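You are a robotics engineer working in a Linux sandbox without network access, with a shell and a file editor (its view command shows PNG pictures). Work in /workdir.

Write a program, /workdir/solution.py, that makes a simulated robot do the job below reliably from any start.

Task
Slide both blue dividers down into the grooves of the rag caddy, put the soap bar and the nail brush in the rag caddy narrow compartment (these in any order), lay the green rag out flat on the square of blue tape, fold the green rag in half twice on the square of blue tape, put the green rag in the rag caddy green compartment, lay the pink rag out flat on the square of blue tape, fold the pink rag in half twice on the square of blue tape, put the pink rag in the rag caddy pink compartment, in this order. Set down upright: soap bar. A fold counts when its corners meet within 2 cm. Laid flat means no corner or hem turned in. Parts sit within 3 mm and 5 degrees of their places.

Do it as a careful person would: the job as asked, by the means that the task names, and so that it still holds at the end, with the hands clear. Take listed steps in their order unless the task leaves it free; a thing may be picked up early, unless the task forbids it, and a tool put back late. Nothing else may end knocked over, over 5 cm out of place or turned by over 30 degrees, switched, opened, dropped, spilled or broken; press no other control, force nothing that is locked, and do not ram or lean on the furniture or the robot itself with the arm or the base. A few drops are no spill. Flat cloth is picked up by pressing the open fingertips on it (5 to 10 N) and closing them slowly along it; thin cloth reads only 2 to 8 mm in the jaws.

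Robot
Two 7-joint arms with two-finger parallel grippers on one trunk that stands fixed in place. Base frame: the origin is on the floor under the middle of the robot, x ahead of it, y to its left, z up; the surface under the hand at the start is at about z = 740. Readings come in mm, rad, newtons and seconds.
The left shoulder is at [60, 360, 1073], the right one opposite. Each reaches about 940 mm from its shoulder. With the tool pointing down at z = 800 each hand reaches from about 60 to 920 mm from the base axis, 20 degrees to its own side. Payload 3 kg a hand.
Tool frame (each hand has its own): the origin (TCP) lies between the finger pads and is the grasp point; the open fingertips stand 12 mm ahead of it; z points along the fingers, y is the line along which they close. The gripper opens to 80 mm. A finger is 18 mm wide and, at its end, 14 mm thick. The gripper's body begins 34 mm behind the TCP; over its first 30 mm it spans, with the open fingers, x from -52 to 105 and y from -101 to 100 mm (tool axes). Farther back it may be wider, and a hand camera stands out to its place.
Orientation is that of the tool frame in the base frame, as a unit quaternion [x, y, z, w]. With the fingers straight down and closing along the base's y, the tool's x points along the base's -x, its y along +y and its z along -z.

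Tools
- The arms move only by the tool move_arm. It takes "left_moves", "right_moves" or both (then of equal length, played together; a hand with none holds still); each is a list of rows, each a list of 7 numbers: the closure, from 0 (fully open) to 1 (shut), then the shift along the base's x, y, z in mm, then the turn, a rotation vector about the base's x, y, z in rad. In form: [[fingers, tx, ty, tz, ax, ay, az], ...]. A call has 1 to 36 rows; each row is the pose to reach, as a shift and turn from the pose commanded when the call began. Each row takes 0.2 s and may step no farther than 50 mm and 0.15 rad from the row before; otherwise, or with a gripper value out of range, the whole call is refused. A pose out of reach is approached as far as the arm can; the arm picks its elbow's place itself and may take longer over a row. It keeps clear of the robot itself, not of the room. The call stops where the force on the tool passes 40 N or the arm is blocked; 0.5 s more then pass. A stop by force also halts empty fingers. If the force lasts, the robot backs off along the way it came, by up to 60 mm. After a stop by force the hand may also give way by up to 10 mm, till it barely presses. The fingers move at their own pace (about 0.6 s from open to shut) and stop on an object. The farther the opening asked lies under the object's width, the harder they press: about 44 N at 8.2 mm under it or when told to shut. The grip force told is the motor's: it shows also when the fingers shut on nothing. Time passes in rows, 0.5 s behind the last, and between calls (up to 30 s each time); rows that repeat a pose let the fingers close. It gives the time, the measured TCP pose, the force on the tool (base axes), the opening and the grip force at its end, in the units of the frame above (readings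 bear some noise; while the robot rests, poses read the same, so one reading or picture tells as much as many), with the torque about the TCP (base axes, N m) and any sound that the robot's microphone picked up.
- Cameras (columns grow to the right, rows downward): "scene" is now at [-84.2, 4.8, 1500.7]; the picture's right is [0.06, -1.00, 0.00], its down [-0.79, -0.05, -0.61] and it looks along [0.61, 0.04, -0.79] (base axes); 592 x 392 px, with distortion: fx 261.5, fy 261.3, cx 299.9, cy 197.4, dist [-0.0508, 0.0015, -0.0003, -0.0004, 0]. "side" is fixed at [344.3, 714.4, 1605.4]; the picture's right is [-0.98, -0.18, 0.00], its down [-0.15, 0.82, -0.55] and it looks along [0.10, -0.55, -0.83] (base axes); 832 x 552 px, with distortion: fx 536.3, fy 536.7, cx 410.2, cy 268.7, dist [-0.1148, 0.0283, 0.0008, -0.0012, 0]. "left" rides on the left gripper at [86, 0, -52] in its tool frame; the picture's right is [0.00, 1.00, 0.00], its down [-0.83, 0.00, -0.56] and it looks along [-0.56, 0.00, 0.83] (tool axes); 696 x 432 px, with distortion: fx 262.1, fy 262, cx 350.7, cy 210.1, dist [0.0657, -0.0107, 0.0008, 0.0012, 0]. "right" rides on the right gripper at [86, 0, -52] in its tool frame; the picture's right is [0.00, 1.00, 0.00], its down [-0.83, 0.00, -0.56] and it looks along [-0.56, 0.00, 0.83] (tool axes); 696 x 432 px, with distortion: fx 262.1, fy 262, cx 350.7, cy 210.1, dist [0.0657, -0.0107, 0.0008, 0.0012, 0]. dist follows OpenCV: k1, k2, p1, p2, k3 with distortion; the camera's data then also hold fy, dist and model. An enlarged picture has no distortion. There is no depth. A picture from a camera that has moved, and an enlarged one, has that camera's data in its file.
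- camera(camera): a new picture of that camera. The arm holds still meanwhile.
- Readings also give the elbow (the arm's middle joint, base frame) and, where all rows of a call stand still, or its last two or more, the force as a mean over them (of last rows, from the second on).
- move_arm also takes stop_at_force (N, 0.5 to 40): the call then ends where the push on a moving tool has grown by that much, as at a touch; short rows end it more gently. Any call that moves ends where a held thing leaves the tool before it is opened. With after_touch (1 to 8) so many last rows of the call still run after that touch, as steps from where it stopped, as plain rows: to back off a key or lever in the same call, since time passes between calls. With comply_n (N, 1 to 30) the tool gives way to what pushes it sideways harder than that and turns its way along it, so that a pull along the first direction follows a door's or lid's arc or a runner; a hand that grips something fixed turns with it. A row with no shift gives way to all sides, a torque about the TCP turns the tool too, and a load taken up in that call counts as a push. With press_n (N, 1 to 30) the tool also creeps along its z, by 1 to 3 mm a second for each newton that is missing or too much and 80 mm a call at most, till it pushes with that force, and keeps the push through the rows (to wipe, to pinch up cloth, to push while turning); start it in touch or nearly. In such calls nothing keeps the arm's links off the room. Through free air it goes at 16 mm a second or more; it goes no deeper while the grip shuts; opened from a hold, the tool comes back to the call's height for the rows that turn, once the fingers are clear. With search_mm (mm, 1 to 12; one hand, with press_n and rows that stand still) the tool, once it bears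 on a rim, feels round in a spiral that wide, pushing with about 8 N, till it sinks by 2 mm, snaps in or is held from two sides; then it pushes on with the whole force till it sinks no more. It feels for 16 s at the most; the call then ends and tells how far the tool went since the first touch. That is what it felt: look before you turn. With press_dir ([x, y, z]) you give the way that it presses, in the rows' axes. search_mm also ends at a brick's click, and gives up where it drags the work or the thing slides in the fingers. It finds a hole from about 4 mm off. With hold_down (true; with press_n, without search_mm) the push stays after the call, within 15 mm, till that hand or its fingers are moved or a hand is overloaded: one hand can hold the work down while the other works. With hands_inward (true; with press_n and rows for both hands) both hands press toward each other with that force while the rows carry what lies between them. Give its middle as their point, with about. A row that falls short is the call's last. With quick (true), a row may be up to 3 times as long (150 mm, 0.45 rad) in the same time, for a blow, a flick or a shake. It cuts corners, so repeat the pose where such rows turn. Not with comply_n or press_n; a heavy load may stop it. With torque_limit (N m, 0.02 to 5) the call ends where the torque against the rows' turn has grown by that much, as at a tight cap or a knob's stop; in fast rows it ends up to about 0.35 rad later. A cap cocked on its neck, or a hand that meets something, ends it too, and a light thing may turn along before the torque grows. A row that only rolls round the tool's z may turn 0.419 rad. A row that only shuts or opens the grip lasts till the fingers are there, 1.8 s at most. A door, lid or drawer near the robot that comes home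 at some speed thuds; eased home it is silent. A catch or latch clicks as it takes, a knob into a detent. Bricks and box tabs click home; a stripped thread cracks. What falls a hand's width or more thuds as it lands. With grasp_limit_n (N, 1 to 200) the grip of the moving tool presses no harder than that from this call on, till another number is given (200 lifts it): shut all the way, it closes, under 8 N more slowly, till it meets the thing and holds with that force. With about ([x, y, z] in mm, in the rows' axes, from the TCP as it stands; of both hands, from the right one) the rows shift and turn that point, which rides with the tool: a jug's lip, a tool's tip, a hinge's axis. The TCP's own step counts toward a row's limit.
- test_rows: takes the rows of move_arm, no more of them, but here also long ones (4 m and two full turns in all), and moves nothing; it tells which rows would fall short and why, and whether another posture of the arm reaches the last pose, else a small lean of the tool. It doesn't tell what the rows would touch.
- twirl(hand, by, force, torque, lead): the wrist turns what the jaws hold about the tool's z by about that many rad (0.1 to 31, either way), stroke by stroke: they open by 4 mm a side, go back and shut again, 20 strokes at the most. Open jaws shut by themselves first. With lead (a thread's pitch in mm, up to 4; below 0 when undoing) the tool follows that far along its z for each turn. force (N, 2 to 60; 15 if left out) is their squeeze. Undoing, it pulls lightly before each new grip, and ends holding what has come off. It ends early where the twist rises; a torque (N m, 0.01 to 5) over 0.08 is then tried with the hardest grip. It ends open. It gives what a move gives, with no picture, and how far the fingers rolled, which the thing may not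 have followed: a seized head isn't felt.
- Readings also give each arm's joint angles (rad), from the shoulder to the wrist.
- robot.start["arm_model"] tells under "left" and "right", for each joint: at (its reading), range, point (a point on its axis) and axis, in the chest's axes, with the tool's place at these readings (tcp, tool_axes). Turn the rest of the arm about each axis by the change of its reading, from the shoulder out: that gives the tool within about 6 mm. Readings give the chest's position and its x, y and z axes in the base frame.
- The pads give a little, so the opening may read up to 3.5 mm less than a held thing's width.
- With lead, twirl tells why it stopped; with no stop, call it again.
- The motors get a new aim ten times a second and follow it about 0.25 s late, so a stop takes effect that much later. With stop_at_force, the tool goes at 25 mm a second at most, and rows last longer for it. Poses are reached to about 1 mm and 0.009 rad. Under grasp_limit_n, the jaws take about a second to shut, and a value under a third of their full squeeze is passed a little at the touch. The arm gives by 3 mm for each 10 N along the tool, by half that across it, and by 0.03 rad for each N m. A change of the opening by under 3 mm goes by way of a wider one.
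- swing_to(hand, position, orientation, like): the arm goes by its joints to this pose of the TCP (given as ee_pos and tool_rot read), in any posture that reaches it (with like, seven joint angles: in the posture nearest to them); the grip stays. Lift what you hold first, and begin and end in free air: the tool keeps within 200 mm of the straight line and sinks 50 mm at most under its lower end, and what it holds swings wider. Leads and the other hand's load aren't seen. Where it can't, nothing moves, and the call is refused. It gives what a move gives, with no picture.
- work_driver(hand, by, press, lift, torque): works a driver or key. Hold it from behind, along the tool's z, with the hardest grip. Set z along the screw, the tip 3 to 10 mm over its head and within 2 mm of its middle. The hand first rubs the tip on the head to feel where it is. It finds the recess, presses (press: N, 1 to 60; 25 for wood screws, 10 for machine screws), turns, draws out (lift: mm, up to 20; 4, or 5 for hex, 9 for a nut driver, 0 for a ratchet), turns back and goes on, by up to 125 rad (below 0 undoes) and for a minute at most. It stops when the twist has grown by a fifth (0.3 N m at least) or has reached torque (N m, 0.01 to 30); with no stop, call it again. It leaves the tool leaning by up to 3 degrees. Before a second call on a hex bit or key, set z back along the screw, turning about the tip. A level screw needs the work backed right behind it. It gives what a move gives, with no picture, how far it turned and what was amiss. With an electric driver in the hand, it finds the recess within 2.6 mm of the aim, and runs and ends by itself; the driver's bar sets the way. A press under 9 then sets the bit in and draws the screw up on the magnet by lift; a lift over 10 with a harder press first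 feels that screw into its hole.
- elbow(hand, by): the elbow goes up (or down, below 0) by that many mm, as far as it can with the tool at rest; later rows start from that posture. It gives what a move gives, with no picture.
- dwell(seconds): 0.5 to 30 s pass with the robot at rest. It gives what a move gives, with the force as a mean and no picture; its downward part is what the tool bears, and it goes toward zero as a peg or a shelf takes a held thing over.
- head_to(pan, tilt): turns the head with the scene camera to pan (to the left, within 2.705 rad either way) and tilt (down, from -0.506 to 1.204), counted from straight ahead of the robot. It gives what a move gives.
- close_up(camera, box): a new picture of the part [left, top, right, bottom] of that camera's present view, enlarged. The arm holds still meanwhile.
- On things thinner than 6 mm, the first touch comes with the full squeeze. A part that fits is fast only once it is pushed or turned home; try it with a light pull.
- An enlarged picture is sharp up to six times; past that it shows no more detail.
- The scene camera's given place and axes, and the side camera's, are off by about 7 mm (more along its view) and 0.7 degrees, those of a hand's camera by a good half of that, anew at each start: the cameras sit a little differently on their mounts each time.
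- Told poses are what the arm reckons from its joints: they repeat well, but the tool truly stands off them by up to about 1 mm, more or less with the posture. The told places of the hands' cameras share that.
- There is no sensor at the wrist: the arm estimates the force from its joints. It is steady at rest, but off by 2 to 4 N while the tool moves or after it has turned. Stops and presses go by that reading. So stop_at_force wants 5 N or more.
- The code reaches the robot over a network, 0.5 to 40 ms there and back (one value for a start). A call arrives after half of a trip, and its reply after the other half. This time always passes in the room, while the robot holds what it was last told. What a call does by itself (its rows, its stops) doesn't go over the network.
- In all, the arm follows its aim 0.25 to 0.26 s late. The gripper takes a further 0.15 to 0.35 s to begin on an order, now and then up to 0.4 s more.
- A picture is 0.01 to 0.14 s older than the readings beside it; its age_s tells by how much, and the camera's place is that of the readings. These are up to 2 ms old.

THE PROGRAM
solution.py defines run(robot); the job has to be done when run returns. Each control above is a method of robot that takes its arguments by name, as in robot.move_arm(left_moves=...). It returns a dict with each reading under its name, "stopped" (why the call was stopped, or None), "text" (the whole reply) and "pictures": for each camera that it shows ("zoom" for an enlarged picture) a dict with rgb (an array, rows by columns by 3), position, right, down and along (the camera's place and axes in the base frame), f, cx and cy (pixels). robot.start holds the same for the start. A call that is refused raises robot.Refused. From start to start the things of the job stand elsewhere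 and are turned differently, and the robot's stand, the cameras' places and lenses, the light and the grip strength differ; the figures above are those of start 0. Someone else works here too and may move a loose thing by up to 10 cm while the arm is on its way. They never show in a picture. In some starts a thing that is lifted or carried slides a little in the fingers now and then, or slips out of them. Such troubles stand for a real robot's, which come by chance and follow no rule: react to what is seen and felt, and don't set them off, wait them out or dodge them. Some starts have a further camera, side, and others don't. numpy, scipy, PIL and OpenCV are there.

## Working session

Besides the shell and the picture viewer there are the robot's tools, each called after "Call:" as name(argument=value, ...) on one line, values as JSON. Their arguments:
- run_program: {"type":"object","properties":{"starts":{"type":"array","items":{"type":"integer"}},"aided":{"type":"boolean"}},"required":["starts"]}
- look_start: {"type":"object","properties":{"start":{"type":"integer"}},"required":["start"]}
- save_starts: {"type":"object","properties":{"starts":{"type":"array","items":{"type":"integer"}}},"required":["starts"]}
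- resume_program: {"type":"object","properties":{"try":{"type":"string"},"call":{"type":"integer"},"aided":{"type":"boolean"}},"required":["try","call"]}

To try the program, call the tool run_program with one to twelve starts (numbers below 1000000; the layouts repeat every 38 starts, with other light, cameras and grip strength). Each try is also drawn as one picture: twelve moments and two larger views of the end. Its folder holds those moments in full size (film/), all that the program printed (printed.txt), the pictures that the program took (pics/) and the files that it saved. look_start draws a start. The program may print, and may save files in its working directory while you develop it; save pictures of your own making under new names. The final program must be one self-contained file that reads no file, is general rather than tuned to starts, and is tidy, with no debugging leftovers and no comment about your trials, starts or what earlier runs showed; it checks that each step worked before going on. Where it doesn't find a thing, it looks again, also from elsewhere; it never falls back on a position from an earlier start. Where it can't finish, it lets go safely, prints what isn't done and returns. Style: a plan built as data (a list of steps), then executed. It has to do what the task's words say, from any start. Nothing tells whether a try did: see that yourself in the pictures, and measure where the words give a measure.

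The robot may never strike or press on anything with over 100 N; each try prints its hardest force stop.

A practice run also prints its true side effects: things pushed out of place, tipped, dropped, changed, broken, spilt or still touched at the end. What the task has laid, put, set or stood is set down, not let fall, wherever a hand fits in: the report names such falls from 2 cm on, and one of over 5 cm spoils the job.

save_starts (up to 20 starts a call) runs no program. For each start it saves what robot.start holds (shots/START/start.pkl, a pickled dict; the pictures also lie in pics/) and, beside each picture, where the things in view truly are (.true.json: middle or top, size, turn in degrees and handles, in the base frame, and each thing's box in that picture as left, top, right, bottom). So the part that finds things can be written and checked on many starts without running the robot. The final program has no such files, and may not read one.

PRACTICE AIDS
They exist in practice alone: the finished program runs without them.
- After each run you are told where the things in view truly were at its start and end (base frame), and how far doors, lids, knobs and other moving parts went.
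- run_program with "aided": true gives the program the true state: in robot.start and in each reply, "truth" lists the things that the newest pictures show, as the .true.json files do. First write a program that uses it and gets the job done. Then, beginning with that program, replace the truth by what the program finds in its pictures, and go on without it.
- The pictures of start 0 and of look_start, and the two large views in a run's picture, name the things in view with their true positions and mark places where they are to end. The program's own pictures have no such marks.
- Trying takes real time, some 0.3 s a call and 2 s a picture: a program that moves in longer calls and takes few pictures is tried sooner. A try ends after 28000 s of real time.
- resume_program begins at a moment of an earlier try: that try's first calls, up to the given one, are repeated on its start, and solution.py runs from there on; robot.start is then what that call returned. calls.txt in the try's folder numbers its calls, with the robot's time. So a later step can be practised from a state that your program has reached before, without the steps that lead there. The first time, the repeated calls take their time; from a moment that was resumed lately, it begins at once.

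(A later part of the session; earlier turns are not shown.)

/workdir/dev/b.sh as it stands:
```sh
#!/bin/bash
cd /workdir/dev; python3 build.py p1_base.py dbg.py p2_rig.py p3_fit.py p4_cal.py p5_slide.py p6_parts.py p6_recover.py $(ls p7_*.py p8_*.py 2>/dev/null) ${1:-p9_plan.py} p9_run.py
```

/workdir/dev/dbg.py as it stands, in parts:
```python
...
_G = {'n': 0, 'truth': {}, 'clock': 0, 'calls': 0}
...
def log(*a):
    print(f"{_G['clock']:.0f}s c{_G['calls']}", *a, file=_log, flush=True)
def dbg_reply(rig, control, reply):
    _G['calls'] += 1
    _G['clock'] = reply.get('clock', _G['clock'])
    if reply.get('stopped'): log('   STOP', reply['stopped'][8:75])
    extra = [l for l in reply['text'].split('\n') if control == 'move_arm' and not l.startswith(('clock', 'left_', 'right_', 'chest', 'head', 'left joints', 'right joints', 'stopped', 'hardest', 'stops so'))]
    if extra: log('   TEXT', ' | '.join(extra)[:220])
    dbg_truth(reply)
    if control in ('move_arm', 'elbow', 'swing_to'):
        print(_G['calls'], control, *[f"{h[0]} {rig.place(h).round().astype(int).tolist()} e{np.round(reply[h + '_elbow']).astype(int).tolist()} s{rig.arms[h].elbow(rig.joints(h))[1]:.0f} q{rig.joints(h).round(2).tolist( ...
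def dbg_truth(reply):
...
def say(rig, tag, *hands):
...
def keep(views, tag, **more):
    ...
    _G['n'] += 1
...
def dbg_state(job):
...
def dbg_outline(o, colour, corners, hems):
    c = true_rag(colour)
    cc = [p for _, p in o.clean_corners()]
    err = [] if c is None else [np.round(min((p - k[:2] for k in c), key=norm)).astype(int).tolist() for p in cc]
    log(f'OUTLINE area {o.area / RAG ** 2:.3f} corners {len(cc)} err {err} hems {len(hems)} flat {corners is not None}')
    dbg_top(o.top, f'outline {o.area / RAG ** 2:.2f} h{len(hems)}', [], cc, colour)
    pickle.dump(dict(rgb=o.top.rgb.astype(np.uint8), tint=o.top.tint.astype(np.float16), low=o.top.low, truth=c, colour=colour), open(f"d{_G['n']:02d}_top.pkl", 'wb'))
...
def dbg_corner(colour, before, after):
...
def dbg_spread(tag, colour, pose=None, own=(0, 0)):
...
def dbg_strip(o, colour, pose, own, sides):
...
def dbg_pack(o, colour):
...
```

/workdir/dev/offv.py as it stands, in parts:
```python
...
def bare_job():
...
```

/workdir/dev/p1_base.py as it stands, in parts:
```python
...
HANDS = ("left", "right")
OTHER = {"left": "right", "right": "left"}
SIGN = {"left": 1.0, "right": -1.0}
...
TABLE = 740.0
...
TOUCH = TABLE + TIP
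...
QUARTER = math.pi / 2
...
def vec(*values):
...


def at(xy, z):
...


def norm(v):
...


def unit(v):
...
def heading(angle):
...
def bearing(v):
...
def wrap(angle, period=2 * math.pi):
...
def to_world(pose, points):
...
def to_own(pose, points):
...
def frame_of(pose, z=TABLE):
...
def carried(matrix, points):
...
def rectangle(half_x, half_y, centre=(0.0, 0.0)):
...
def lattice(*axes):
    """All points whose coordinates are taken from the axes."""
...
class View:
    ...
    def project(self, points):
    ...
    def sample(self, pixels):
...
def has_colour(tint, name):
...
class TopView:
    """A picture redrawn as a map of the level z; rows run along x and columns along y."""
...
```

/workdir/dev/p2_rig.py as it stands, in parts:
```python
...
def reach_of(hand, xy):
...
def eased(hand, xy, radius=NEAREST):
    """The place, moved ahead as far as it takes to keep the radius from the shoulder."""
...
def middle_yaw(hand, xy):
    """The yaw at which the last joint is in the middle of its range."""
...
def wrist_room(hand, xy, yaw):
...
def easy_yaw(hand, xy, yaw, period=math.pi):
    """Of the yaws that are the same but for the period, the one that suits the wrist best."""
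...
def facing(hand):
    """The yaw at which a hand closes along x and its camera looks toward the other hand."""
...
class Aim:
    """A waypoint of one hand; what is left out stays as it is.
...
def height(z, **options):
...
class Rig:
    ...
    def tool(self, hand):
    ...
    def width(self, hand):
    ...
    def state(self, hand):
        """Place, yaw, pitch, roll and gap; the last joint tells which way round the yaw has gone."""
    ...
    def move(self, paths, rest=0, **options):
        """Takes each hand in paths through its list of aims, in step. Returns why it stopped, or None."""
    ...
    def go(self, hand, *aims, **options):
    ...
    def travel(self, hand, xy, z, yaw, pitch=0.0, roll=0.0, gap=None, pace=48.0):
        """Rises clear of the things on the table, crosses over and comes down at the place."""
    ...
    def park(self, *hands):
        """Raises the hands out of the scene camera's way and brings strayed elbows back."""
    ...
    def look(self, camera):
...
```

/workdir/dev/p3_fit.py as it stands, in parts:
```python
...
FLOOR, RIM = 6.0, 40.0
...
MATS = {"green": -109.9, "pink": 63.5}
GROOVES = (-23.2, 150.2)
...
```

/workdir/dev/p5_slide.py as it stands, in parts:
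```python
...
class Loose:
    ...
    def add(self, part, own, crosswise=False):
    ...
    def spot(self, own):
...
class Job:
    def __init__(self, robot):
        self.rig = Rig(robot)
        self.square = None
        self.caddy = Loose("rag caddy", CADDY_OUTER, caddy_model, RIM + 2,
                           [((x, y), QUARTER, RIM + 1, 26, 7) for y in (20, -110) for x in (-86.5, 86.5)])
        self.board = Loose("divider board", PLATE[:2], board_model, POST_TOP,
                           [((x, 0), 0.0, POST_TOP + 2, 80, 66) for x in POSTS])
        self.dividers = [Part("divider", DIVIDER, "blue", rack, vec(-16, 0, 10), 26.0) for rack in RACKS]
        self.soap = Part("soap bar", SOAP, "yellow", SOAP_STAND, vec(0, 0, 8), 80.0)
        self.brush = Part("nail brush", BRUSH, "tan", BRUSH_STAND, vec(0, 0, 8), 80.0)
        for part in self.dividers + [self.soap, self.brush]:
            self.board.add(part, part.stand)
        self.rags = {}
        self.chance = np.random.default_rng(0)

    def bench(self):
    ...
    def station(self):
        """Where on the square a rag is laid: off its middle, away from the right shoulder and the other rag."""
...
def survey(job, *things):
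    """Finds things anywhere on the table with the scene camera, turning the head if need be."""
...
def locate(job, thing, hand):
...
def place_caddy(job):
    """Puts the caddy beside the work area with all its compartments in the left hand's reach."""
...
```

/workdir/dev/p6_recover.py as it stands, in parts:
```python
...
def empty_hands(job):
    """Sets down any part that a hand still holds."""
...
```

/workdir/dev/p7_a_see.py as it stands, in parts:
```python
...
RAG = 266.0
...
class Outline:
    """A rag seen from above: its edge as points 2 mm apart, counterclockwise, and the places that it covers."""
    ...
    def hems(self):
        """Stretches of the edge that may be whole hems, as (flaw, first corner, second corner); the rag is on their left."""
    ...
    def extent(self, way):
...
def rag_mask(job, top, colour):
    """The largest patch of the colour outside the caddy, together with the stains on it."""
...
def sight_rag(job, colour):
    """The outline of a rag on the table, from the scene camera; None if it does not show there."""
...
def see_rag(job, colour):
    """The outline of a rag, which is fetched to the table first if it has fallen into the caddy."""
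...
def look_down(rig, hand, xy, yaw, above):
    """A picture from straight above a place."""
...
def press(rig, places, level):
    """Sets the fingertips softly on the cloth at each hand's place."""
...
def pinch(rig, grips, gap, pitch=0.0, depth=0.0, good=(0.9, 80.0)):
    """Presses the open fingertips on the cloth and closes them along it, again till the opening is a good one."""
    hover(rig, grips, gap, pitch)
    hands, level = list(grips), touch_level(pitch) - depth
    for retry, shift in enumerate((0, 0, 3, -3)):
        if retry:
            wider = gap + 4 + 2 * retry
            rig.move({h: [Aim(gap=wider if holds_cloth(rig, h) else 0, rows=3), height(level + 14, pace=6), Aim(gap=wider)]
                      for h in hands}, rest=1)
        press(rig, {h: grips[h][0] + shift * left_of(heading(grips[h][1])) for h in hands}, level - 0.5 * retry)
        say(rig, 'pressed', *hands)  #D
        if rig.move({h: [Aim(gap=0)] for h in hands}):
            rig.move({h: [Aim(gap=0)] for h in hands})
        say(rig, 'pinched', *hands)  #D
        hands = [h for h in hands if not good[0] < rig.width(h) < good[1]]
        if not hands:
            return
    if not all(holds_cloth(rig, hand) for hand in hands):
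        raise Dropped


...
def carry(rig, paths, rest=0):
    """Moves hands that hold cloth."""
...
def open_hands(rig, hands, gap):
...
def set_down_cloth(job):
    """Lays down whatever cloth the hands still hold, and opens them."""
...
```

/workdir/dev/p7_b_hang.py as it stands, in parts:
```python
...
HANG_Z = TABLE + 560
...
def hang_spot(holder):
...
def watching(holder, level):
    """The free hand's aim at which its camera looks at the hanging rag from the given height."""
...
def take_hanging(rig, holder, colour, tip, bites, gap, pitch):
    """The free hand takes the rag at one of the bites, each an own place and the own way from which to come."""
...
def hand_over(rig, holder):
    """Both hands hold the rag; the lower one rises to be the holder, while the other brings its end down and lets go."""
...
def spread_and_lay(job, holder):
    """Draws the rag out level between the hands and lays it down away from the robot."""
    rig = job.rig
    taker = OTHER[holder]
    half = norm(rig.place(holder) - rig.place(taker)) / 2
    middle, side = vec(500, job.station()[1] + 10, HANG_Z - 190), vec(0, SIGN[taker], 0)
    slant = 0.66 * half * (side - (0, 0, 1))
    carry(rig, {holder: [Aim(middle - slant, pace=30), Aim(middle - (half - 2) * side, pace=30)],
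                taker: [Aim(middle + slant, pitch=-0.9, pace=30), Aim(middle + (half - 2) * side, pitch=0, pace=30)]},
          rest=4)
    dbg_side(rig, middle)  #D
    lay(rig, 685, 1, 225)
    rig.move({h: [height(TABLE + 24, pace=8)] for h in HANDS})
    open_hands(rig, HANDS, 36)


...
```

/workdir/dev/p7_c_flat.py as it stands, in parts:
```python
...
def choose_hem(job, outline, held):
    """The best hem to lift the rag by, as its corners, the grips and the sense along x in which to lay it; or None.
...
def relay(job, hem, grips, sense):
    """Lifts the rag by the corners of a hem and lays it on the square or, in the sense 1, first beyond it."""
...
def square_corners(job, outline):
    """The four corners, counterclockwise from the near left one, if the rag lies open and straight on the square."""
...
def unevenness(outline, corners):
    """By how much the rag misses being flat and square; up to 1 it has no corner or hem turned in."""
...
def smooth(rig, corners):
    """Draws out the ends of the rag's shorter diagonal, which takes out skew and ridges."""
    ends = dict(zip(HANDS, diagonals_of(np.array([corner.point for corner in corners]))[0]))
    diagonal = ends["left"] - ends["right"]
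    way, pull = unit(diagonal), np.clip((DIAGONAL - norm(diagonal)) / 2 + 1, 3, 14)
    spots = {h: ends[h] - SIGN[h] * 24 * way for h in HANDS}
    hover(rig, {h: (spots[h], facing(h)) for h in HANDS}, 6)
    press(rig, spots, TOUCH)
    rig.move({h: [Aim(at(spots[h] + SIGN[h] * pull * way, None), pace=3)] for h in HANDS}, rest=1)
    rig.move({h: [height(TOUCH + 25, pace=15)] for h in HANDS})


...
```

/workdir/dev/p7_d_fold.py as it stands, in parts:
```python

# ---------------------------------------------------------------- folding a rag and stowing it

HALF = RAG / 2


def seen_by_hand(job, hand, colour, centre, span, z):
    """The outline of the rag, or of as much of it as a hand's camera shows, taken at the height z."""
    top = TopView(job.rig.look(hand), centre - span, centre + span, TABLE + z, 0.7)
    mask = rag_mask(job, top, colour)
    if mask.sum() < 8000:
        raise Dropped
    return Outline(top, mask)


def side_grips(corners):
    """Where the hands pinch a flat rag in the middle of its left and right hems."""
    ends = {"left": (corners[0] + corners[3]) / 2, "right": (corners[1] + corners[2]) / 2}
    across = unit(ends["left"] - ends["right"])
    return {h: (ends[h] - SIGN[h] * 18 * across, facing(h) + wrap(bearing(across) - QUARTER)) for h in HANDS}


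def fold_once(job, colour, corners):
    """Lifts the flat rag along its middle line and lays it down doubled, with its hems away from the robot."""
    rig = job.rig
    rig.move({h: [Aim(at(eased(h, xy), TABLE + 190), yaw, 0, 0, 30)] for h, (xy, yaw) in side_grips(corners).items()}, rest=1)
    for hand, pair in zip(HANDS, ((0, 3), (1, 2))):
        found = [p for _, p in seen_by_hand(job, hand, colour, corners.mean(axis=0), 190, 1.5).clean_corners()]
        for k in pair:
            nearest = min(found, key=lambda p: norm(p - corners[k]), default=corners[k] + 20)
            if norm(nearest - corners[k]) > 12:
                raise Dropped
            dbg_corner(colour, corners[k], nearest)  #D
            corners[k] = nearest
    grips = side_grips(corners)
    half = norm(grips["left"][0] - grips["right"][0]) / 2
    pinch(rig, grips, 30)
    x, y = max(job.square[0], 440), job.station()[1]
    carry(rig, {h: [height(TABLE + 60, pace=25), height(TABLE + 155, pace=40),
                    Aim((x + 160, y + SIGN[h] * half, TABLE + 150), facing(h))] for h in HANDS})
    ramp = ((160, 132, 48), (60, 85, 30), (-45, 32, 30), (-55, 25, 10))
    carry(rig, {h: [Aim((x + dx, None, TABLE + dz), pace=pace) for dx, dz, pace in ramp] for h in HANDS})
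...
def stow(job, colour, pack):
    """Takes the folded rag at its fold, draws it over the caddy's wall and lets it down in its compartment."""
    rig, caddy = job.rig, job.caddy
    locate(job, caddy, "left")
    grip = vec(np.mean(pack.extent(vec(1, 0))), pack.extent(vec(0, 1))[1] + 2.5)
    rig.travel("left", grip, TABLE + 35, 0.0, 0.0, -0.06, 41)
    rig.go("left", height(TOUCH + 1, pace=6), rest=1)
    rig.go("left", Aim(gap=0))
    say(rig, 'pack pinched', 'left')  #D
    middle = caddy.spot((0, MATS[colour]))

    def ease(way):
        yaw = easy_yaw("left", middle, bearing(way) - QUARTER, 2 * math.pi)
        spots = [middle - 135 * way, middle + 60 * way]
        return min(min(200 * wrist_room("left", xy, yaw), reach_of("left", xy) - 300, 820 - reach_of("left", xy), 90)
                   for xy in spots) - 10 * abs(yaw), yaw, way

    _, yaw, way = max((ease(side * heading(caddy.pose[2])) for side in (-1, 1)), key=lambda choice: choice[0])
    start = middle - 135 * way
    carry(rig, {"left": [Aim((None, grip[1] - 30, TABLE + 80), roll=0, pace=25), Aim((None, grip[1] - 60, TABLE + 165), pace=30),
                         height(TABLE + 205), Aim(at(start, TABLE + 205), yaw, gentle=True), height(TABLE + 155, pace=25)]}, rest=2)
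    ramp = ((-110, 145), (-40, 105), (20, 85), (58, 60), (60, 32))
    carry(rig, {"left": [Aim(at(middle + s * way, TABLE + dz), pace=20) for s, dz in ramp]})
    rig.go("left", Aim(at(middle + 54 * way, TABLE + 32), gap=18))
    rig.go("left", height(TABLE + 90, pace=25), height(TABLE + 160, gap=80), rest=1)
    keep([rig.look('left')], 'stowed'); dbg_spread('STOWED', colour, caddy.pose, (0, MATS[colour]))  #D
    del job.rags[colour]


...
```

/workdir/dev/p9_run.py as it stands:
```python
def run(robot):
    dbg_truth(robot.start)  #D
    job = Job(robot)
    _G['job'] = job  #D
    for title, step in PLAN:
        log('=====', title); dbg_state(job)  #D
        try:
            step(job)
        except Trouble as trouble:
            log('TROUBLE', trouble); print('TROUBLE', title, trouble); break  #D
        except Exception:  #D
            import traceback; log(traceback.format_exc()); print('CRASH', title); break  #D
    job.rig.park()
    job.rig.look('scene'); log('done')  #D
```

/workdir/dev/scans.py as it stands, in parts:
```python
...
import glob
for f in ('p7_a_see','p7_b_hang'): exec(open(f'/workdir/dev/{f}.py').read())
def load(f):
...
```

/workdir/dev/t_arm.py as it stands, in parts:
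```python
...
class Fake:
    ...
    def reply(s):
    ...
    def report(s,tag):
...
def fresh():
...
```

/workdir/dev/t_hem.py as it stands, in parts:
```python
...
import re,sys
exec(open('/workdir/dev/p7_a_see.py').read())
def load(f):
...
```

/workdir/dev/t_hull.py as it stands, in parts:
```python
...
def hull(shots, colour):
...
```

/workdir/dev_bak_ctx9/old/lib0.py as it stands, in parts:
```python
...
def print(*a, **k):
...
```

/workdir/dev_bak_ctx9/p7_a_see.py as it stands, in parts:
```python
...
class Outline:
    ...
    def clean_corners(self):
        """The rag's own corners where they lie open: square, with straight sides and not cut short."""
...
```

```bash
cd /workdir/dev; python3 - <<'EOF'
s=open('p7_c_flat.py').read()
s=s.replace("[Aim(at(spots[h] + SIGN[h] * pull * way, None), pace=3)]","[Aim((*(spots[h] + SIGN[h] * pull * way), None), pace=3)]")
open('p7_c_flat.py','w').write(s)
s=open('p7_a_see.py').read()
s=s.replace("else 0, rows=3), height","else 0), height")
open('p7_a_see.py','w').write(s)
s=open('p5_slide.py').read()
s=s.replace("        self.rags = {}\n","        self.rags = {}\n        self.outline = None\n")
open('p5_slide.py','w').write(s)

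open('p7_d_fold.py','w').write('''

# ---------------------------------------------------------------- folding a rag and stowing it

HALF = RAG / 2


def outline_in(job, view, colour, centre, span, z):
    """The outline of the rag, or of as much of it as a hand's picture shows, taken at the height z."""
    top = TopView(view, centre - span, centre + span, TABLE + z, 0.7)
    mask = rag_mask(job, top, colour)
    if mask.sum() < 8000:
        raise Dropped
    return Outline(top, mask)


def side_grips(corners):
    """Where the hands pinch a flat rag in the middle of its left and right hems."""
    ends = {"left": (corners[0] + corners[3]) / 2, "right": (corners[1] + corners[2]) / 2}
    across = unit(ends["left"] - ends["right"])
    return {h: (ends[h] - SIGN[h] * 18 * across, facing(h) + wrap(bearing(across) - QUARTER)) for h in HANDS}


def fold_once(job, colour):
    """Lifts the flat rag along its middle line and lays it down doubled, with its hems away from the robot."""
    rig = job.rig
    corners = np.array([corner.point for corner in square_corners(job, job.outline)])
    rig.move({h: [Aim(at(eased(h, xy), TABLE + 190), yaw, 0, 0, 30)] for h, (xy, yaw) in side_grips(corners).items()}, rest=1)
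    for hand, pair in zip(HANDS, ((0, 3), (1, 2))):
        found = outline_in(job, rig.look(hand), colour, corners.mean(axis=0), 190, 1.5).corners()
        for k in pair:
            nearest = min(found, key=lambda corner: norm(corner.point - corners[k]), default=None)
            if nearest is None or norm(nearest.point - corners[k]) > 14:
                raise Dropped
            dbg_corner(colour, corners[k], nearest.point)  #D
            if nearest.flaw < 1:
                corners[k] = (corners[k] + nearest.point) / 2
    grips = side_grips(corners)
    half = norm(grips["left"][0] - grips["right"][0]) / 2
    pinch(rig, grips, 30, good=(0.9, 8.5))
    x, y = max(job.square[0], 440), job.station()[1]
    carry(rig, {h: [height(TABLE + 60, pace=25), height(TABLE + 155, pace=40),
                    Aim((x + 160, y + SIGN[h] * half, TABLE + 150), facing(h))] for h in HANDS})
    ramp = ((160, 132, 48), (60, 85, 30), (-45, 32, 30), (-55, 25, 10))
    carry(rig, {h: [Aim((x + dx, None, TABLE + dz), pace=pace) for dx, dz, pace in ramp] for h in HANDS})
    rig.move({h: [Aim(gap=20)] for h in HANDS})
    rig.move({h: [Aim((x - 75, None, TABLE + 50), pace=15), height(TABLE + 120)] for h in HANDS})
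    job.rags[colour] = rectangle(HALF / 2 + 20, HALF, (x, y))
    job.outline = see_rag(job, colour)
    depth, length = sorted(cv2.minAreaRect(job.outline.hull.astype(np.float32))[1])
    log('   strip box', round(depth, 1), round(length, 1), round(job.outline.area / RAG ** 2, 3))  #D
    if not (HALF - 14 < depth < HALF + 9 and RAG - 12 < length < RAG + 11 and job.outline.area > 0.455 * RAG ** 2):
        dbg_strip(job.outline, colour, np.r_[job.outline.centre, 0], job.outline.body, np.zeros(2))  #D
        raise Dropped


def hem_of_strip(outline, colour):
    """The middle of the doubled rag's far edge and that edge's slant, as a pose."""
    far = outline.edge[(outline.edge[:, 0] > outline.centre[0] + 25) & (np.abs(outline.edge[:, 1] - outline.centre[1]) < 105)]
    slant = -math.atan(np.polyfit(far[:, 1], far[:, 0], 1)[0])
    pose = np.r_[far.mean(axis=0), slant]
    own = to_own(pose, outline.body)
    sides = np.percentile(own[(own[:, 0] > -45) & (own[:, 0] < -5), 1], (1, 99))
    dbg_strip(outline, colour, pose, own, sides)  #D
    return np.r_[to_world(pose, vec(0, sides.mean())), slant]


def fold_again(job, colour):
    """Lifts the doubled rag along its short middle line and lays it down in four layers, with the fold to the left."""
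    rig, hem = job.rig, hem_of_strip(job.outline, colour)
    insets = {"left": -108.0, "right": -20.0}
    yaws = {"left": 0.0, "right": math.pi}
    pinch(rig, {h: (to_world(hem, vec(insets[h], 0)), yaws[h] + hem[2]) for h in HANDS}, 56, -0.38, 2.0, (3.2, 8.5))
    y = job.square[1]
    carry(rig, {h: [height(TABLE + 60, pace=25), height(TABLE + 148, pace=35),
                    Aim((hem[0] + insets[h], y - 130, None), yaws[h], roll=-SIGN[h] * 0.5, pace=30)] for h in HANDS}, rest=2)
    ramp = ((-130, 134, 0.5), (20, 102, 0.5), (80, 70, 0.45), (110, 32, 0.1))
    carry(rig, {h: [Aim((None, y + dy, TABLE + dz), roll=-SIGN[h] * roll, pace=25) for dy, dz, roll in ramp] for h in HANDS})
    rig.move({h: [Aim(gap=24)] for h in HANDS})
    rig.move({h: [height(TABLE + 80, roll=0, pace=20),
                  Aim((hem[0] + insets[h] - SIGN[h] * 44, y + 90 + SIGN[h] * 150, TABLE + 190))] for h in HANDS})
    job.rags[colour] = rectangle(HALF / 2, HALF / 2, (hem[0] - 64, y + 52))
    job.outline = see_pack(job, colour)
    if not is_neat(job.outline):
        raise Dropped


def see_pack(job, colour):
    """The twice folded rag from straight above."""
    centre = see_rag(job, colour).centre
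    outline = outline_in(job, look_down(job.rig, "left", centre, 0.0, 235), colour, centre, 120, 6)
    dbg_pack(outline, colour)  #D
    return outline


def is_neat(pack):
    """Whether the twice folded rag is as small and as square as it is when its corners meet."""
    short, long = sorted(cv2.minAreaRect(pack.hull.astype(np.float32))[1])
    log('   pack box', round(short, 1), round(long, 1), 'fill', round(pack.area / short / long, 3))  #D
    return HALF - 14 < short < HALF + 9 and long < HALF + 16 and pack.area > 0.88 * short * long


def way_in(middle, across):
    """The way along which the left hand best draws a rag into the compartment, and the hand's yaw for it."""
    def ease(way):
        yaw = easy_yaw("left", middle, bearing(way) - QUARTER, 2 * math.pi)
        room = min(min(200 * wrist_room("left", xy, yaw), reach_of("left", xy) - 300, 820 - reach_of("left", xy), 90)
                   for xy in (middle - 135 * way, middle + 60 * way))
        return room - 10 * abs(yaw), way, yaw

    return max((ease(side * heading(across)) for side in (-1, 1)), key=lambda choice: choice[0])[1:]


def stow(job, colour):
    """Takes the folded rag at its fold, draws it over the caddy's wall and lets it down in its compartment."""
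    rig, caddy, pack = job.rig, job.caddy, job.outline
    locate(job, caddy, "left")
    place_caddy(job)
    front = pack.extent(vec(0, 1))[1]
    for gap in (46, 56, 64):
        grip = vec(np.mean(pack.extent(vec(1, 0))), front + 16 - gap / 2)
        rig.travel("left", grip, TABLE + 35, 0.0, 0.0, -0.06, gap)
        press(rig, {"left": grip}, TOUCH + 0.5)
        rig.go("left", Aim(gap=0))
        say(rig, 'pack pinched', 'left')  #D
        if rig.width("left") > 3:
            break
        open_hands(rig, ["left"], gap)
        pack = see_pack(job, colour)
        front = pack.extent(vec(0, 1))[1]
        if not is_neat(pack):
            raise Dropped
    middle = caddy.spot((0, MATS[colour]))
    way, yaw = way_in(middle, caddy.pose[2])
    carry(rig, {"left": [Aim((None, grip[1] - 30, TABLE + 80), roll=0, pace=25), Aim((None, grip[1] - 60, TABLE + 165), pace=30),
                         height(TABLE + 205), Aim(at(middle - 135 * way, TABLE + 205), yaw, gentle=True),
                         height(TABLE + 155, pace=25)]}, rest=2)
    ramp = ((-110, 145), (-40, 105), (20, 85), (58, 60), (60, 32))
    carry(rig, {"left": [Aim(at(middle + s * way, TABLE + dz), pace=20) for s, dz in ramp]})
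    rig.go("left", Aim(at(middle + 54 * way, TABLE + 32), gap=18))
    rig.go("left", height(TABLE + 90, pace=25), height(TABLE + 160, gap=80))
    job.rags.pop(colour, None)
    if not is_stowed(job, colour):
        raise Dropped


def is_stowed(job, colour):
    """Whether nothing of the rag shows on the walls round its compartment, or on the table."""
    caddy = job.caddy
    locate(job, caddy, "left")
    middle = caddy.spot((0, MATS[colour]))
    view = look_down(job.rig, "left", middle, easy_yaw("left", middle, caddy.pose[2]), 260)
    keep([view], 'stowed', caddy=caddy.pose, colour=colour); dbg_spread('STOWED', colour, caddy.pose, (0, MATS[colour]))  #D
    rims = lattice((-86.5, 86.5), MATS[colour] + np.arange(-80, 81, 2), (RIM,))
    ends = lattice(np.arange(-80, 81, 2), MATS[colour] + vec(-86.6, 86.6), (RIM + 6,))
    tint = view.tint(view.sample(view.project(carried(frame_of(caddy.pose), np.r_[rims, ends]))[None]))
    log('   on the walls', np.count_nonzero(has_colour(tint, colour)))  #D
    return np.count_nonzero(has_colour(tint, colour)) < 12
''')

open('p9_plan.py','w').write('''

# ---------------------------------------------------------------- the plan

# If a step fails, the work is taken up again back steps before it, till the step has had its tries.
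Step = collections.namedtuple("Step", "title action arguments back tries", defaults=((), 0, 2))


def take_stock(job):
    survey(job, job.caddy, job.board)
    for colour in MATS:
        sight_rag(job, colour)


def make_plan(job):
    plan = [
        Step("find the square of tape", find_square),
        Step("find the caddy, the board and the rags", take_stock),
        Step("slide the caddy clear of the square", place_caddy),
        Step("bring the board within reach", fetch_board),
        Step("measure the caddy", learn_caddy),
        Step("slide the first divider into its grooves", install, (job.dividers[0], seat_divider, GROOVES[0])),
        Step("slide the second divider into its grooves", install, (job.dividers[1], seat_divider, GROOVES[1])),
        Step("put the nail brush in the narrow compartment", install, (job.brush, stand_brush, -22.0)),
        Step("stand the soap bar in the narrow compartment", install, (job.soap, stand_soap, 33.0)),
    ]
    for colour in ("green", "pink"):
        plan += [
            Step(f"lay the {colour} rag out flat", lay_flat, (colour,)),
            Step(f"fold the {colour} rag in half", fold_once, (colour,), 1, 6),
            Step(f"fold the {colour} rag in half again", fold_again, (colour,), 2, 6),
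            Step(f"put the {colour} rag in its compartment", stow, (colour,), 3, 4),
        ]
    return plan + [Step("slide the board and the caddy back", put_back)]
''')

open('p9_run.py','w').write('''

def let_go(job, step):
    """Sets down whatever the hands hold after a step has failed, and takes them away."""
    if step.action in (lay_flat, fold_once, fold_again, stow):
        set_down_cloth(job)
        job.rags.pop(step.arguments[0], None)
    elif step.action is install:
        empty_hands(job)
    else:
        open_hands(job.rig, HANDS, 80)
    job.rig.park()


def attempt(job, action, *arguments):
    """Runs an action. Returns what went wrong, or None."""
    try:
        action(job, *arguments)
    except Dropped:
        log('SETBACK', action.__name__, job.rig.width('left'), job.rig.width('right'))  #D
        return "the thing slipped, or did not come to lie as it should"
    except Exception as error:
        import traceback; log('TROUBLE' if isinstance(error, Trouble) else 'CRASH ' + traceback.format_exc(), error)  #D
        return str(error) or type(error).__name__
    return None


def run(robot):
    dbg_truth(robot.start)  #D
    job = Job(robot)
    _G['job'] = job  #D
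    plan, failures, index = make_plan(job), collections.Counter(), 0
    while index < len(plan):
        step = plan[index]
        log('=====', step.title); dbg_state(job)  #D
        fault = attempt(job, step.action, *step.arguments)
        if fault is None:
            index += 1
            continue
        attempt(job, let_go, step)
        failures[index] += 1
        if failures[index] >= step.tries:
            print(f"Stopped at '{step.title}': {fault}.")
            print("Not done:", "; ".join(later.title for later in plan[index:-1] or plan[-1:]) + ".")
            if index < len(plan) - 1 and attempt(job, put_back):
                print(f"Also not done: {plan[-1].title}.")
            break
        index -= step.back
    job.rig.park()
    job.rig.look('scene'); log('done'); dbg_end(job)  #D
''')
s=open('dbg.py').read()
s=s.replace("cc = [p for _, p in o.clean_corners()]","cc = [k.point for k in o.corners() if k.flaw < 1]")
s=s.replace("def dbg_reply(rig, control, reply):\n","class Cap(BaseException): pass\ndef dbg_reply(rig, control, reply):\n    if reply.get('clock', 0) > _G.get('cap', 1e9): log('CAP'); print('CAP'); raise Cap\n")
s+='''def dbg_end(job):
    for colour in MATS: dbg_spread('END', colour, job.caddy.pose, (0, MATS[colour]))
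'''
open('dbg.py','w').write(s)
EOF
cat lint.py; cat build.py; grep -n "MATS\|GROOVES\|RIM\b\|NARROW\|CADDY_" p2_rig.py p3_fit.py p1_base.py | head; ./b.sh; python3 lint.py
```

```text
import ast,builtins,symtable,sys
src=open('/workdir/solution.py').read(); top=symtable.symtable(src,'s','exec')
defined={s.get_name() for s in top.get_symbols() if s.is_assigned() or s.is_imported() or s.is_namespace()}|set(dir(builtins))
used=set()
def walk(t):
    for s in t.get_symbols():
        if s.is_referenced() and (s.is_global() or t is top):
            used.add(s.get_name())
            if s.get_name() not in defined: print('undefined',s.get_name(),'in',t.get_name())
    for c in t.get_children(): walk(c)
walk(top)
if '-u' in sys.argv: print('unused',sorted(defined-used-set(dir(builtins))))
import sys,re
final='--final' in sys.argv
files=[a for a in sys.argv[1:] if not a.startswith('--')]
s=''.join(open('/workdir/dev/'+f).read() for f in files)
if final: s=''.join(l for l in s.splitlines(True) if not l.rstrip().endswith('#D'))
open('/workdir/solution.py','w').write(s)
compile(s,'solution.py','exec')
print(len(s.splitlines()),'lines')
p3_fit.py:152:FLOOR, RIM = 6.0, 40.0
p3_fit.py:153:CADDY_OUTER, CADDY_INNER = (90.0, 200.0), (83.0, 193.0)
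p3_fit.py:154:MATS = {"green": -109.9, "pink": 63.5}
p3_fit.py:155:GROOVES = (-23.2, 150.2)
p3_fit.py:156:NARROW = 173.2
p3_fit.py:157:MAT_MARKS = {colour: outline_marks(rectangle(80, 80, (0, y)), FLOOR + 0.3, 5, 4) for colour, y in MATS.items()}
p3_fit.py:158:CADDY_LAYERS = [("green", FLOOR, lambda own: in_box(own, 80, 80, (0, MATS["green"]))),
p3_fit.py:159:                ("pink", FLOOR, lambda own: in_box(own, 80, 80, (0, MATS["pink"]))),
p3_fit.py:160:                ("brown", RIM, lambda own: in_box(own, *CADDY_OUTER) & ~in_box(own, 75, 175, (0, -10)))]
p3_fit.py:183:    for side, y in itertools.product((-1, 1), GROOVES):
2780 lines
```

```bash
cd /workdir/dev; python3 - <<'EOF'
s=open('p7_d_fold.py').read()
a=s.index('    rig, caddy, pack = job.rig'); b=s.index('    middle = caddy.spot((0, MATS[colour]))\n    way')
s=s[:a]+'''    rig, caddy = job.rig, job.caddy
    locate(job, caddy, "left")
    place_caddy(job)
    for gap in (46, 56, 64):
        pack = see_pack(job, colour)
        grip = vec(np.mean(pack.extent(vec(1, 0))), pack.extent(vec(0, 1))[1] + 16 - gap / 2)
        rig.travel("left", grip, TABLE + 35, 0.0, 0.0, -0.06, gap)
        press(rig, {"left": grip}, TOUCH + 0.5)
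        rig.go("left", Aim(gap=0))
        say(rig, 'pack pinched', 'left')  #D
        if rig.width("left") > 3:
            break
        open_hands(rig, ["left"], gap)
'''+s[b:]
s=s.replace('''    job.outline = see_pack(job, colour)
    if not is_neat(job.outline):
        raise Dropped
''','''    see_pack(job, colour)
''')
a=s.index('def see_pack'); b=s.index('def way_in')
s=s[:a]+'''def see_pack(job, colour):
    """The twice folded rag from straight above. It has to be as small and as square as it is when its corners meet."""
    centre = see_rag(job, colour).centre
    pack = outline_in(job, look_down(job.rig, "left", centre, 0.0, 235), colour, centre, 120, 6)
    dbg_pack(pack, colour)  #D
    short, long = sorted(cv2.minAreaRect(pack.hull.astype(np.float32))[1])
    log('   pack box', round(short, 1), round(long, 1), 'fill', round(pack.area / short / long, 3))  #D
    if not (HALF - 14 < short < HALF + 9 and long < HALF + 16 and pack.area > 0.88 * short * long):
        raise Dropped
    return pack


'''+s[b:]
open('p7_d_fold.py','w').write(s)
s=open('p9_run.py').read()
s+='''_run = run  #D
def run(robot):  #D
    try: _run(robot)  #D
    except Cap: pass  #D
'''
open('p9_run.py','w').write(s)
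EOF
cat > t_cloth.py <<'EOF'
from t_arm import *
import offv, types
for f_ in ('p7_a_see','p7_b_hang','p7_c_flat','p7_d_fold'):
    exec(''.join(l for l in open(f'/workdir/dev/{f_}.py') if not l.rstrip().endswith('#D')), offv.__dict__)
from offv import *
def setup(T):
    f,rig=fresh(); job=bare_job(); job.rig=rig; job.square=vec(*T,0); rig.wall=T[1]-500
    return f,rig,job
class P:
    def __init__(s,rig,holder,colour):
        st=rig.state(holder); s.pose=st[[0,1,3]]; s.across=vec(1,0); s.tip=vec(520,0,HANG_Z-330)
    def tip_miss(s,own): return vec(0,0)
offv.Profile=P
for T in ((390,-140),(540,-40)):
  for holder in HANDS:
    f,rig,job=setup(T); free=OTHER[holder]; spot=hang_spot(holder)
    xy=vec(400,-330) if holder=='left' else vec(560,-420)
    yaw=easy_yaw(holder,xy,1.0); pinch(rig,{holder:(xy,yaw)},42); f.report(f'{T} {holder} pinch')
    yaw = middle_yaw(holder, spot) + math.copysign(1.3, yaw - middle_yaw(holder, spot)); hand=holder
    carry(rig, {hand: [Aim(at(eased(hand, xy, 295), TABLE + 75), pace=25), Aim(at(eased(hand, xy), TABLE + 240)), Aim(at((eased(hand, xy) + 2 * spot[:2]) / 3, TABLE + 350))]})
    carry(rig, {hand: [Aim(spot, yaw, gentle=True)]}); f.report('  hang')
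    for rnd,(length,pitch) in enumerate(((250,-1.85),(320,-1.85),(280,-1.57))):
        free=OTHER[holder]
        rig.go(free,watching(holder,HANG_Z-320),rest=1); rig.go(free,watching(holder,HANG_Z-length+35)); f.report('  watch')
        take_hanging(rig,holder,'green',vec(0,0,HANG_Z-length),[(vec(40,10,HANG_Z-length+17),vec(1,0))],64,pitch); f.report('  take')
        if rnd<2: holder=hand_over(rig,holder); f.report('  over')
    spread_and_lay(job,holder); f.report('  lay'); rig.park(); f.report('  park')
EOF
python3 t_cloth.py 2>&1 | cut -c1-170
```

```text
(390, -140) left pinch | left: elbow out 339 swivel -29..83 room 0.44 j2
  hang | left: elbow out 320 swivel 14..84 room 0.48 j2
  watch | right: elbow out 372 swivel -32..11 room 0.50 j4
  take | left: elbow out 320 swivel 15..17 room 1.32 j4 | right: elbow out 368 swivel -8..8 room 0.65 j4
  over | left: elbow out 358 swivel -59..16 room 0.63 j4 | right: elbow out 356 swivel -7..2 room 0.71 j4
  watch | left: elbow out 358 swivel -14..-5 room 0.63 j4
  take | left: elbow out 400 swivel -3..79 room 0.62 j4 | right: elbow out 308 swivel 2..2 room 1.32 j4
  over | left: elbow out 364 swivel -58..59 room 0.66 j4 | right: elbow out 365 swivel -8..3 room 0.62 j4
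  watch | right: elbow out 374 swivel 3..12 room 0.63 j4
  take | left: elbow out 319 swivel 16..16 room 1.32 j4 | right: elbow out 367 swivel -7..7 room 0.65 j4
  lay | left: elbow out 344 swivel -74..106 room 0.60 j4 | right: elbow out 372 swivel -25..11 room 0.19 j4
  park | left: elbow out 382 swivel -32..91 room 0.79 j2 | right: elbow out 364 swivel -1..9 room 1.01 j4
(390, -140) right pinch | right: elbow out 422 swivel -13..26 room 0.65 j4
  hang | right: elbow out 420 swivel -29..26 room 0.65 j4
  watch | left: elbow out 372 swivel -32..11 room 0.50 j4
  take | left: elbow out 369 swivel -7..8 room 0.61 j4 | right: elbow out 316 swivel 10..12 room 1.32 j4
  over | left: elbow out 356 swivel -7..2 room 0.68 j4 | right: elbow out 359 swivel -49..13 room 0.63 j4
  watch | right: elbow out 359 swivel -11..-4 room 0.63 j4
  take | left: elbow out 308 swivel 2..2 room 1.32 j4 | right: elbow out 389 swivel -1..68 room 0.64 j4
  over | left: elbow out 365 swivel -8..3 room 0.62 j4 | right: elbow out 356 swivel -47..51 room 0.67 j4
  watch | left: elbow out 374 swivel 3..12 room 0.63 j4
  take | left: elbow out 367 swivel -5..8 room 0.61 j4 | right: elbow out 316 swivel 12..12 room 1.32 j4
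  lay | left: elbow out 327 swivel -6..4 room 0.59 j4 | right: elbow out 404 swivel -120..76 room 0.21 j4
  park | left: elbow out 373 swivel -6..11 room 0.94 j2 | right: elbow out 416 swivel -24..75 room 1.01 j4
(540, -40) left pinch | left: elbow out 339 swivel -29..83 room 0.44 j2
  hang | left: elbow out 320 swivel 14..84 room 0.48 j2
  watch | right: elbow out 372 swivel -32..11 room 0.50 j4
  take | left: elbow out 320 swivel 15..17 room 1.32 j4 | right: elbow out 368 swivel -8..8 room 0.65 j4
  over | left: elbow out 358 swivel -59..16 room 0.63 j4 | right: elbow out 356 swivel -7..2 room 0.71 j4
  watch | left: elbow out 358 swivel -14..-5 room 0.63 j4
  take | left: elbow out 400 swivel -3..79 room 0.62 j4 | right: elbow out 308 swivel 2..2 room 1.32 j4
  over | left: elbow out 364 swivel -58..59 room 0.66 j4 | right: elbow out 365 swivel -8..3 room 0.62 j4
  watch | right: elbow out 374 swivel 3..12 room 0.63 j4
  take | left: elbow out 319 swivel 16..16 room 1.32 j4 | right: elbow out 367 swivel -7..7 room 0.65 j4
  lay | left: elbow out 383 swivel -128..106 room 0.40 j4 | right: elbow out 365 swivel -26..12 room 0.32 j4
  park | left: elbow out 405 swivel -36..98 room 0.90 j2 | right: elbow out 366 swivel -1..11 room 1.01 j4
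(540, -40) right pinch | right: elbow out 422 swivel -13..26 room 0.65 j4
  hang | right: elbow out 420 swivel -29..26 room 0.65 j4
  watch | left: elbow out 372 swivel -32..11 room 0.50 j4
  take | left: elbow out 369 swivel -7..8 room 0.61 j4 | right: elbow out 316 swivel 10..12 room 1.32 j4
  over | left: elbow out 356 swivel -7..2 room 0.68 j4 | right: elbow out 359 swivel -49..13 room 0.63 j4
  watch | right: elbow out 359 swivel -11..-4 room 0.63 j4
  take | left: elbow out 308 swivel 2..2 room 1.32 j4 | right: elbow out 389 swivel -1..68 room 0.64 j4
  over | left: elbow out 365 swivel -8..3 room 0.62 j4 | right: elbow out 356 swivel -47..51 room 0.67 j4
  watch | left: elbow out 374 swivel 3..12 room 0.63 j4
  take | left: elbow out 367 swivel -5..8 room 0.61 j4 | right: elbow out 316 swivel 12..12 room 1.32 j4
  lay | left: elbow out 359 swivel -23..12 room 0.38 j4 | right: elbow out 376 swivel -116..88 room 0.34 j4
  park | left: elbow out 367 swivel -1..11 room 1.01 j4 | right: elbow out 397 swivel -26..84 room 0.97 j2
```

```bash
cd /workdir/dev; sed -i 's/vec(500, job.station()\[1\] + 10, HANG_Z - 190)/vec(500, max(job.station()[1], -100) + 10, HANG_Z - 190)/' p7_b_hang.py
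cat > t_cloth2.py <<'EOF'
exec(open('t_cloth.py').read().split('for T in')[0])
class Top:
    step=1.0
    def __init__(s,poly):
        s.low=poly.min(0)-20; n=(np.ptp(poly,axis=0)+40).astype(int); s.grid=s.low+lattice(np.arange(n[0]),np.arange(n[1])).reshape(*n,2)
        m=np.zeros(n,np.uint8); cv2.fillPoly(m,[np.rint(poly-s.low)[:,::-1].astype(np.int32)],1); s.m=m>0
    def world(s,c): return s.low+c
def shape(poly): t=Top(np.array(poly,float)); return Outline(t,t.m)
for T in ((390,-140),(540,-40),(540,-140),(390,-40)):
    f,rig,job=setup(T); x,y=job.station()
    for tag,poly,held in (('square',rectangle(133,133,(x,y)),0),('square held',rectangle(133,133,(x,y)),-1),('far',rectangle(133,133,(585,max(y,-70))),1),('tri',[(690,y+190),(502,y+10),(690,y-175)],1)):
        o=shape(poly); seen=set()
        for _ in range(12):
            c=choose_hem(job,o,held)
            if c is None: print(T,tag,'NONE'); break
            key=(c[2],round(c[1]['left'][1],1))
            if key in seen: continue
            seen.add(key); f,rig,job2=setup(T)
            try: relay(job2,*c)
            except Dropped: print('DROPPED')
            f.report(f"{T} {tag} {key} {[g[0].round().tolist() for g in c[1].values()]}")
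    f,rig,job=setup(T); o=shape(rectangle(133,133,(x,y))); cs=square_corners(job,o); smooth(rig,cs); f.report('   smooth %.2f'%unevenness(o,cs))
    rig.park(); c=vec(max(T[0],440),T[1]+52); look_down(rig,'left',c,0.0,235); f.report('   look down'); rig.travel('left',c+(0,60),TABLE+35,0,0,-0.06,46); f.report('   to grip')
for xy in ((400,300),(780,300),(450,650),(700,650),(600,200),(380,420)):
    out=[]
    for a in np.arange(0,3.1,0.4):
        f,rig,job=setup((450,-80)); yaw=easy_yaw('left',vec(*xy),a); look_down(rig,'left',vec(*xy),yaw,260)
        cam=carried(rig.tool('left'),vec(86,0,-52)); w=min(k[3] for k in f.worst); out.append(f'{w:.2f}/{norm(cam[:2]-xy):.0f}')
    print(xy,*out)
EOF
python3 t_cloth2.py 2>&1 | cut -c1-200 | sed 's/elbow out/e/g; s/swivel/s/g'
```

```text
(390, -140) square (-1, -1.6) [[305.0, -9.0], [305.0, -241.0]] | left: e 336 s -70..79 room 0.43 j4 | right: e 359 s -58..28 room -0.02 j4
(390, -140) square held (1, -1.6) [[519.0, -10.0], [519.0, -242.0]] | left: e 342 s -104..86 room 0.48 j4 | right: e 368 s -128..67 room 0.22 j4
(390, -140) square held (-1, -3.1) [[527.0, -19.0], [295.0, -19.0]] | left: e 345 s -17..77 room 0.50 j4 | right: e 368 s -108..74 room 0.04 j4
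(390, -140) far (-1, -1.6) [[478.0, 47.0], [478.0, -185.0]] | left: e 342 s -24..65 room 0.52 j4 | right: e 365 s -59..38 room 0.04 j4
(390, -140) tri (-1, -0.8) [[532.0, -109.0], [671.0, -247.0]] | left: e 343 s -18..91 room 0.54 j4 | right: e 385 s -37..60 room 0.08 j4
(390, -140) tri (-1, -2.4) [[672.0, 11.0], [532.0, -124.0]] | left: e 348 s -13..75 room 0.61 j4 | right: e 375 s -40..57 room 0.05 j4
   smooth 0.18 | left: e 335 s -74..65 room 0.41 j4 | right: e 360 s -17..37 room 0.58 j4
Traceback (most recent call last):
  File "/workdir/dev/t_cloth2.py", line 23, in <module>
    rig.park(); c=vec(max(T[0],440),T[1]+52); look_down(rig,'left',c,0.0,235); f.report('   look down'); rig.travel('left',c+(0,60),TABLE+35,0,0,-0.06,46); f.report('   to grip')
                                              ~~~~~~~~~^^^^^^^^^^^^^^^^^^^^^^
  File "<string>", line 130, in look_down
  File "<string>", line 265, in look
  File "<string>", line 176, in call
AttributeError: 'Fake' object has no attribute 'camera'
```

```bash
cd /workdir/dev; sed -i 's/^class Top:/Rig.look=lambda s,c:None\nclass Top:/' t_cloth2.py; python3 t_cloth2.py 2>&1 | cut -c1-200 | sed 's/elbow out/e/g; s/swivel/s/g' | tail -n +8
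```

```text
   look down | left: e 363 s -137..109 room 0.31 j4 | right: e 362 s -21..37 room 0.57 j4
   to grip | left: e 319 s 86..116 room 0.78 j4
(540, -40) square (-1, -1.6) [[433.0, 91.0], [433.0, -141.0]] | left: e 341 s -35..63 room 0.50 j4 | right: e 349 s -36..56 room 0.41 j4
(540, -40) square held (1, -1.6) [[647.0, 90.0], [647.0, -142.0]] | left: e 351 s -126..87 room 0.39 j4 | right: e 368 s -140..83 room 0.29 j4
(540, -40) far (-1, -1.6) [[478.0, 91.0], [478.0, -141.0]] | left: e 342 s -25..62 room 0.56 j4 | right: e 347 s -25..54 room 0.47 j4
(540, -40) tri (-1, -0.8) [[532.0, -9.0], [671.0, -147.0]] | left: e 357 s -18..88 room 0.59 j4 | right: e 359 s -12..69 room 0.53 j4
(540, -40) tri (-1, -2.4) [[672.0, 111.0], [532.0, -24.0]] | left: e 355 s -13..72 room 0.60 j4 | right: e 372 s -18..79 room 0.50 j4
   smooth 0.18 | left: e 340 s -37..48 room 0.48 j4 | right: e 355 s -12..65 room 0.90 j2
   look down | left: e 370 s -65..82 room 0.39 j4 | right: e 371 s -17..65 room 0.99 j4
   to grip | left: e 350 s 77..96 room 0.84 j4
(540, -140) square (-1, -1.6) [[433.0, -9.0], [433.0, -241.0]] | left: e 340 s -32..78 room 0.57 j4 | right: e 371 s -34..44 room 0.28 j4
(540, -140) square held (1, -1.6) [[647.0, -10.0], [647.0, -242.0]] | left: e 346 s -112..92 room 0.48 j4 | right: e 379 s -142..77 room 0.22 j4
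(540, -140) far (-1, -1.6) [[478.0, 47.0], [478.0, -185.0]] | left: e 342 s -24..74 room 0.57 j4 | right: e 371 s -25..44 room 0.34 j4
(540, -140) tri (-1, -0.8) [[532.0, -109.0], [671.0, -247.0]] | left: e 343 s -18..104 room 0.56 j4 | right: e 385 s -12..60 room 0.37 j4
(540, -140) tri (-1, -2.4) [[672.0, 11.0], [532.0, -124.0]] | left: e 348 s -13..75 room 0.57 j4 | right: e 390 s -18..62 room 0.36 j4
   smooth 0.18 | left: e 339 s -34..68 room 0.65 j4 | right: e 378 s -12..55 room 0.97 j4
   look down | left: e 359 s -56..76 room 0.56 j4 | right: e 391 s -16..55 room 0.98 j4
   to grip | left: e 307 s 73..90 room 0.75 j2
(390, -40) square (-1, -1.6) [[305.0, 91.0], [305.0, -141.0]] | left: e 347 s -79..66 room 0.20 j4 | right: e 367 s -78..67 room 0.10 j4
(390, -40) square held (1, -1.6) [[519.0, 90.0], [519.0, -142.0]] | left: e 343 s -115..78 room 0.39 j4 | right: e 357 s -127..74 room 0.29 j4
(390, -40) far (-1, -1.6) [[478.0, 91.0], [478.0, -141.0]] | left: e 342 s -25..54 room 0.28 j4 | right: e 346 s -25..47 room 0.18 j4
(390, -40) tri (-1, -0.8) [[532.0, -9.0], [671.0, -147.0]] | left: e 353 s -18..75 room 0.30 j4 | right: e 359 s -12..69 room 0.24 j4
(390, -40) tri (-1, -2.4) [[672.0, 111.0], [532.0, -24.0]] | left: e 355 s -13..72 room 0.36 j4 | right: e 364 s -18..71 room 0.20 j4
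   smooth 0.18 | left: e 336 s -83..34 room 0.18 j4 | right: e 344 s -18..51 room 0.70 j4
     elbow left [0.86, 0.24, -0.0, 2.82, 0.01, 0.08, -0.72]
   look down | left: e 437 s -14..76 room 0.07 j4 | right: e 342 s -23..51 room 0.64 j4
   to grip | left: e 316 s 23..71 room 0.53 j4
(400, 300) 0.70/0 0.64/0 0.53/0 0.19/0 0.38/0 0.54/0 0.65/0 0.71/0
(780, 300) -0.10/94 0.09/151 0.44/29 1.01/0 0.81/0 -0.04/27 -0.14/166 0.00/78
(450, 650) 1.00/0 1.00/0 1.00/0 0.99/0 0.96/0 0.63/0 0.83/0 0.99/0
(700, 650) -0.00/122 0.16/61 -0.18/189 -0.21/28 1.07/0 0.97/0 0.73/0 -0.17/27
(600, 200) 0.95/0 1.04/0 1.06/0 0.97/0 1.04/0 1.05/0 0.97/0 0.93/0
(380, 420) 0.64/0 0.63/0 0.57/0 0.46/0 0.16/0 0.34/0 0.49/0 0.59/0
```

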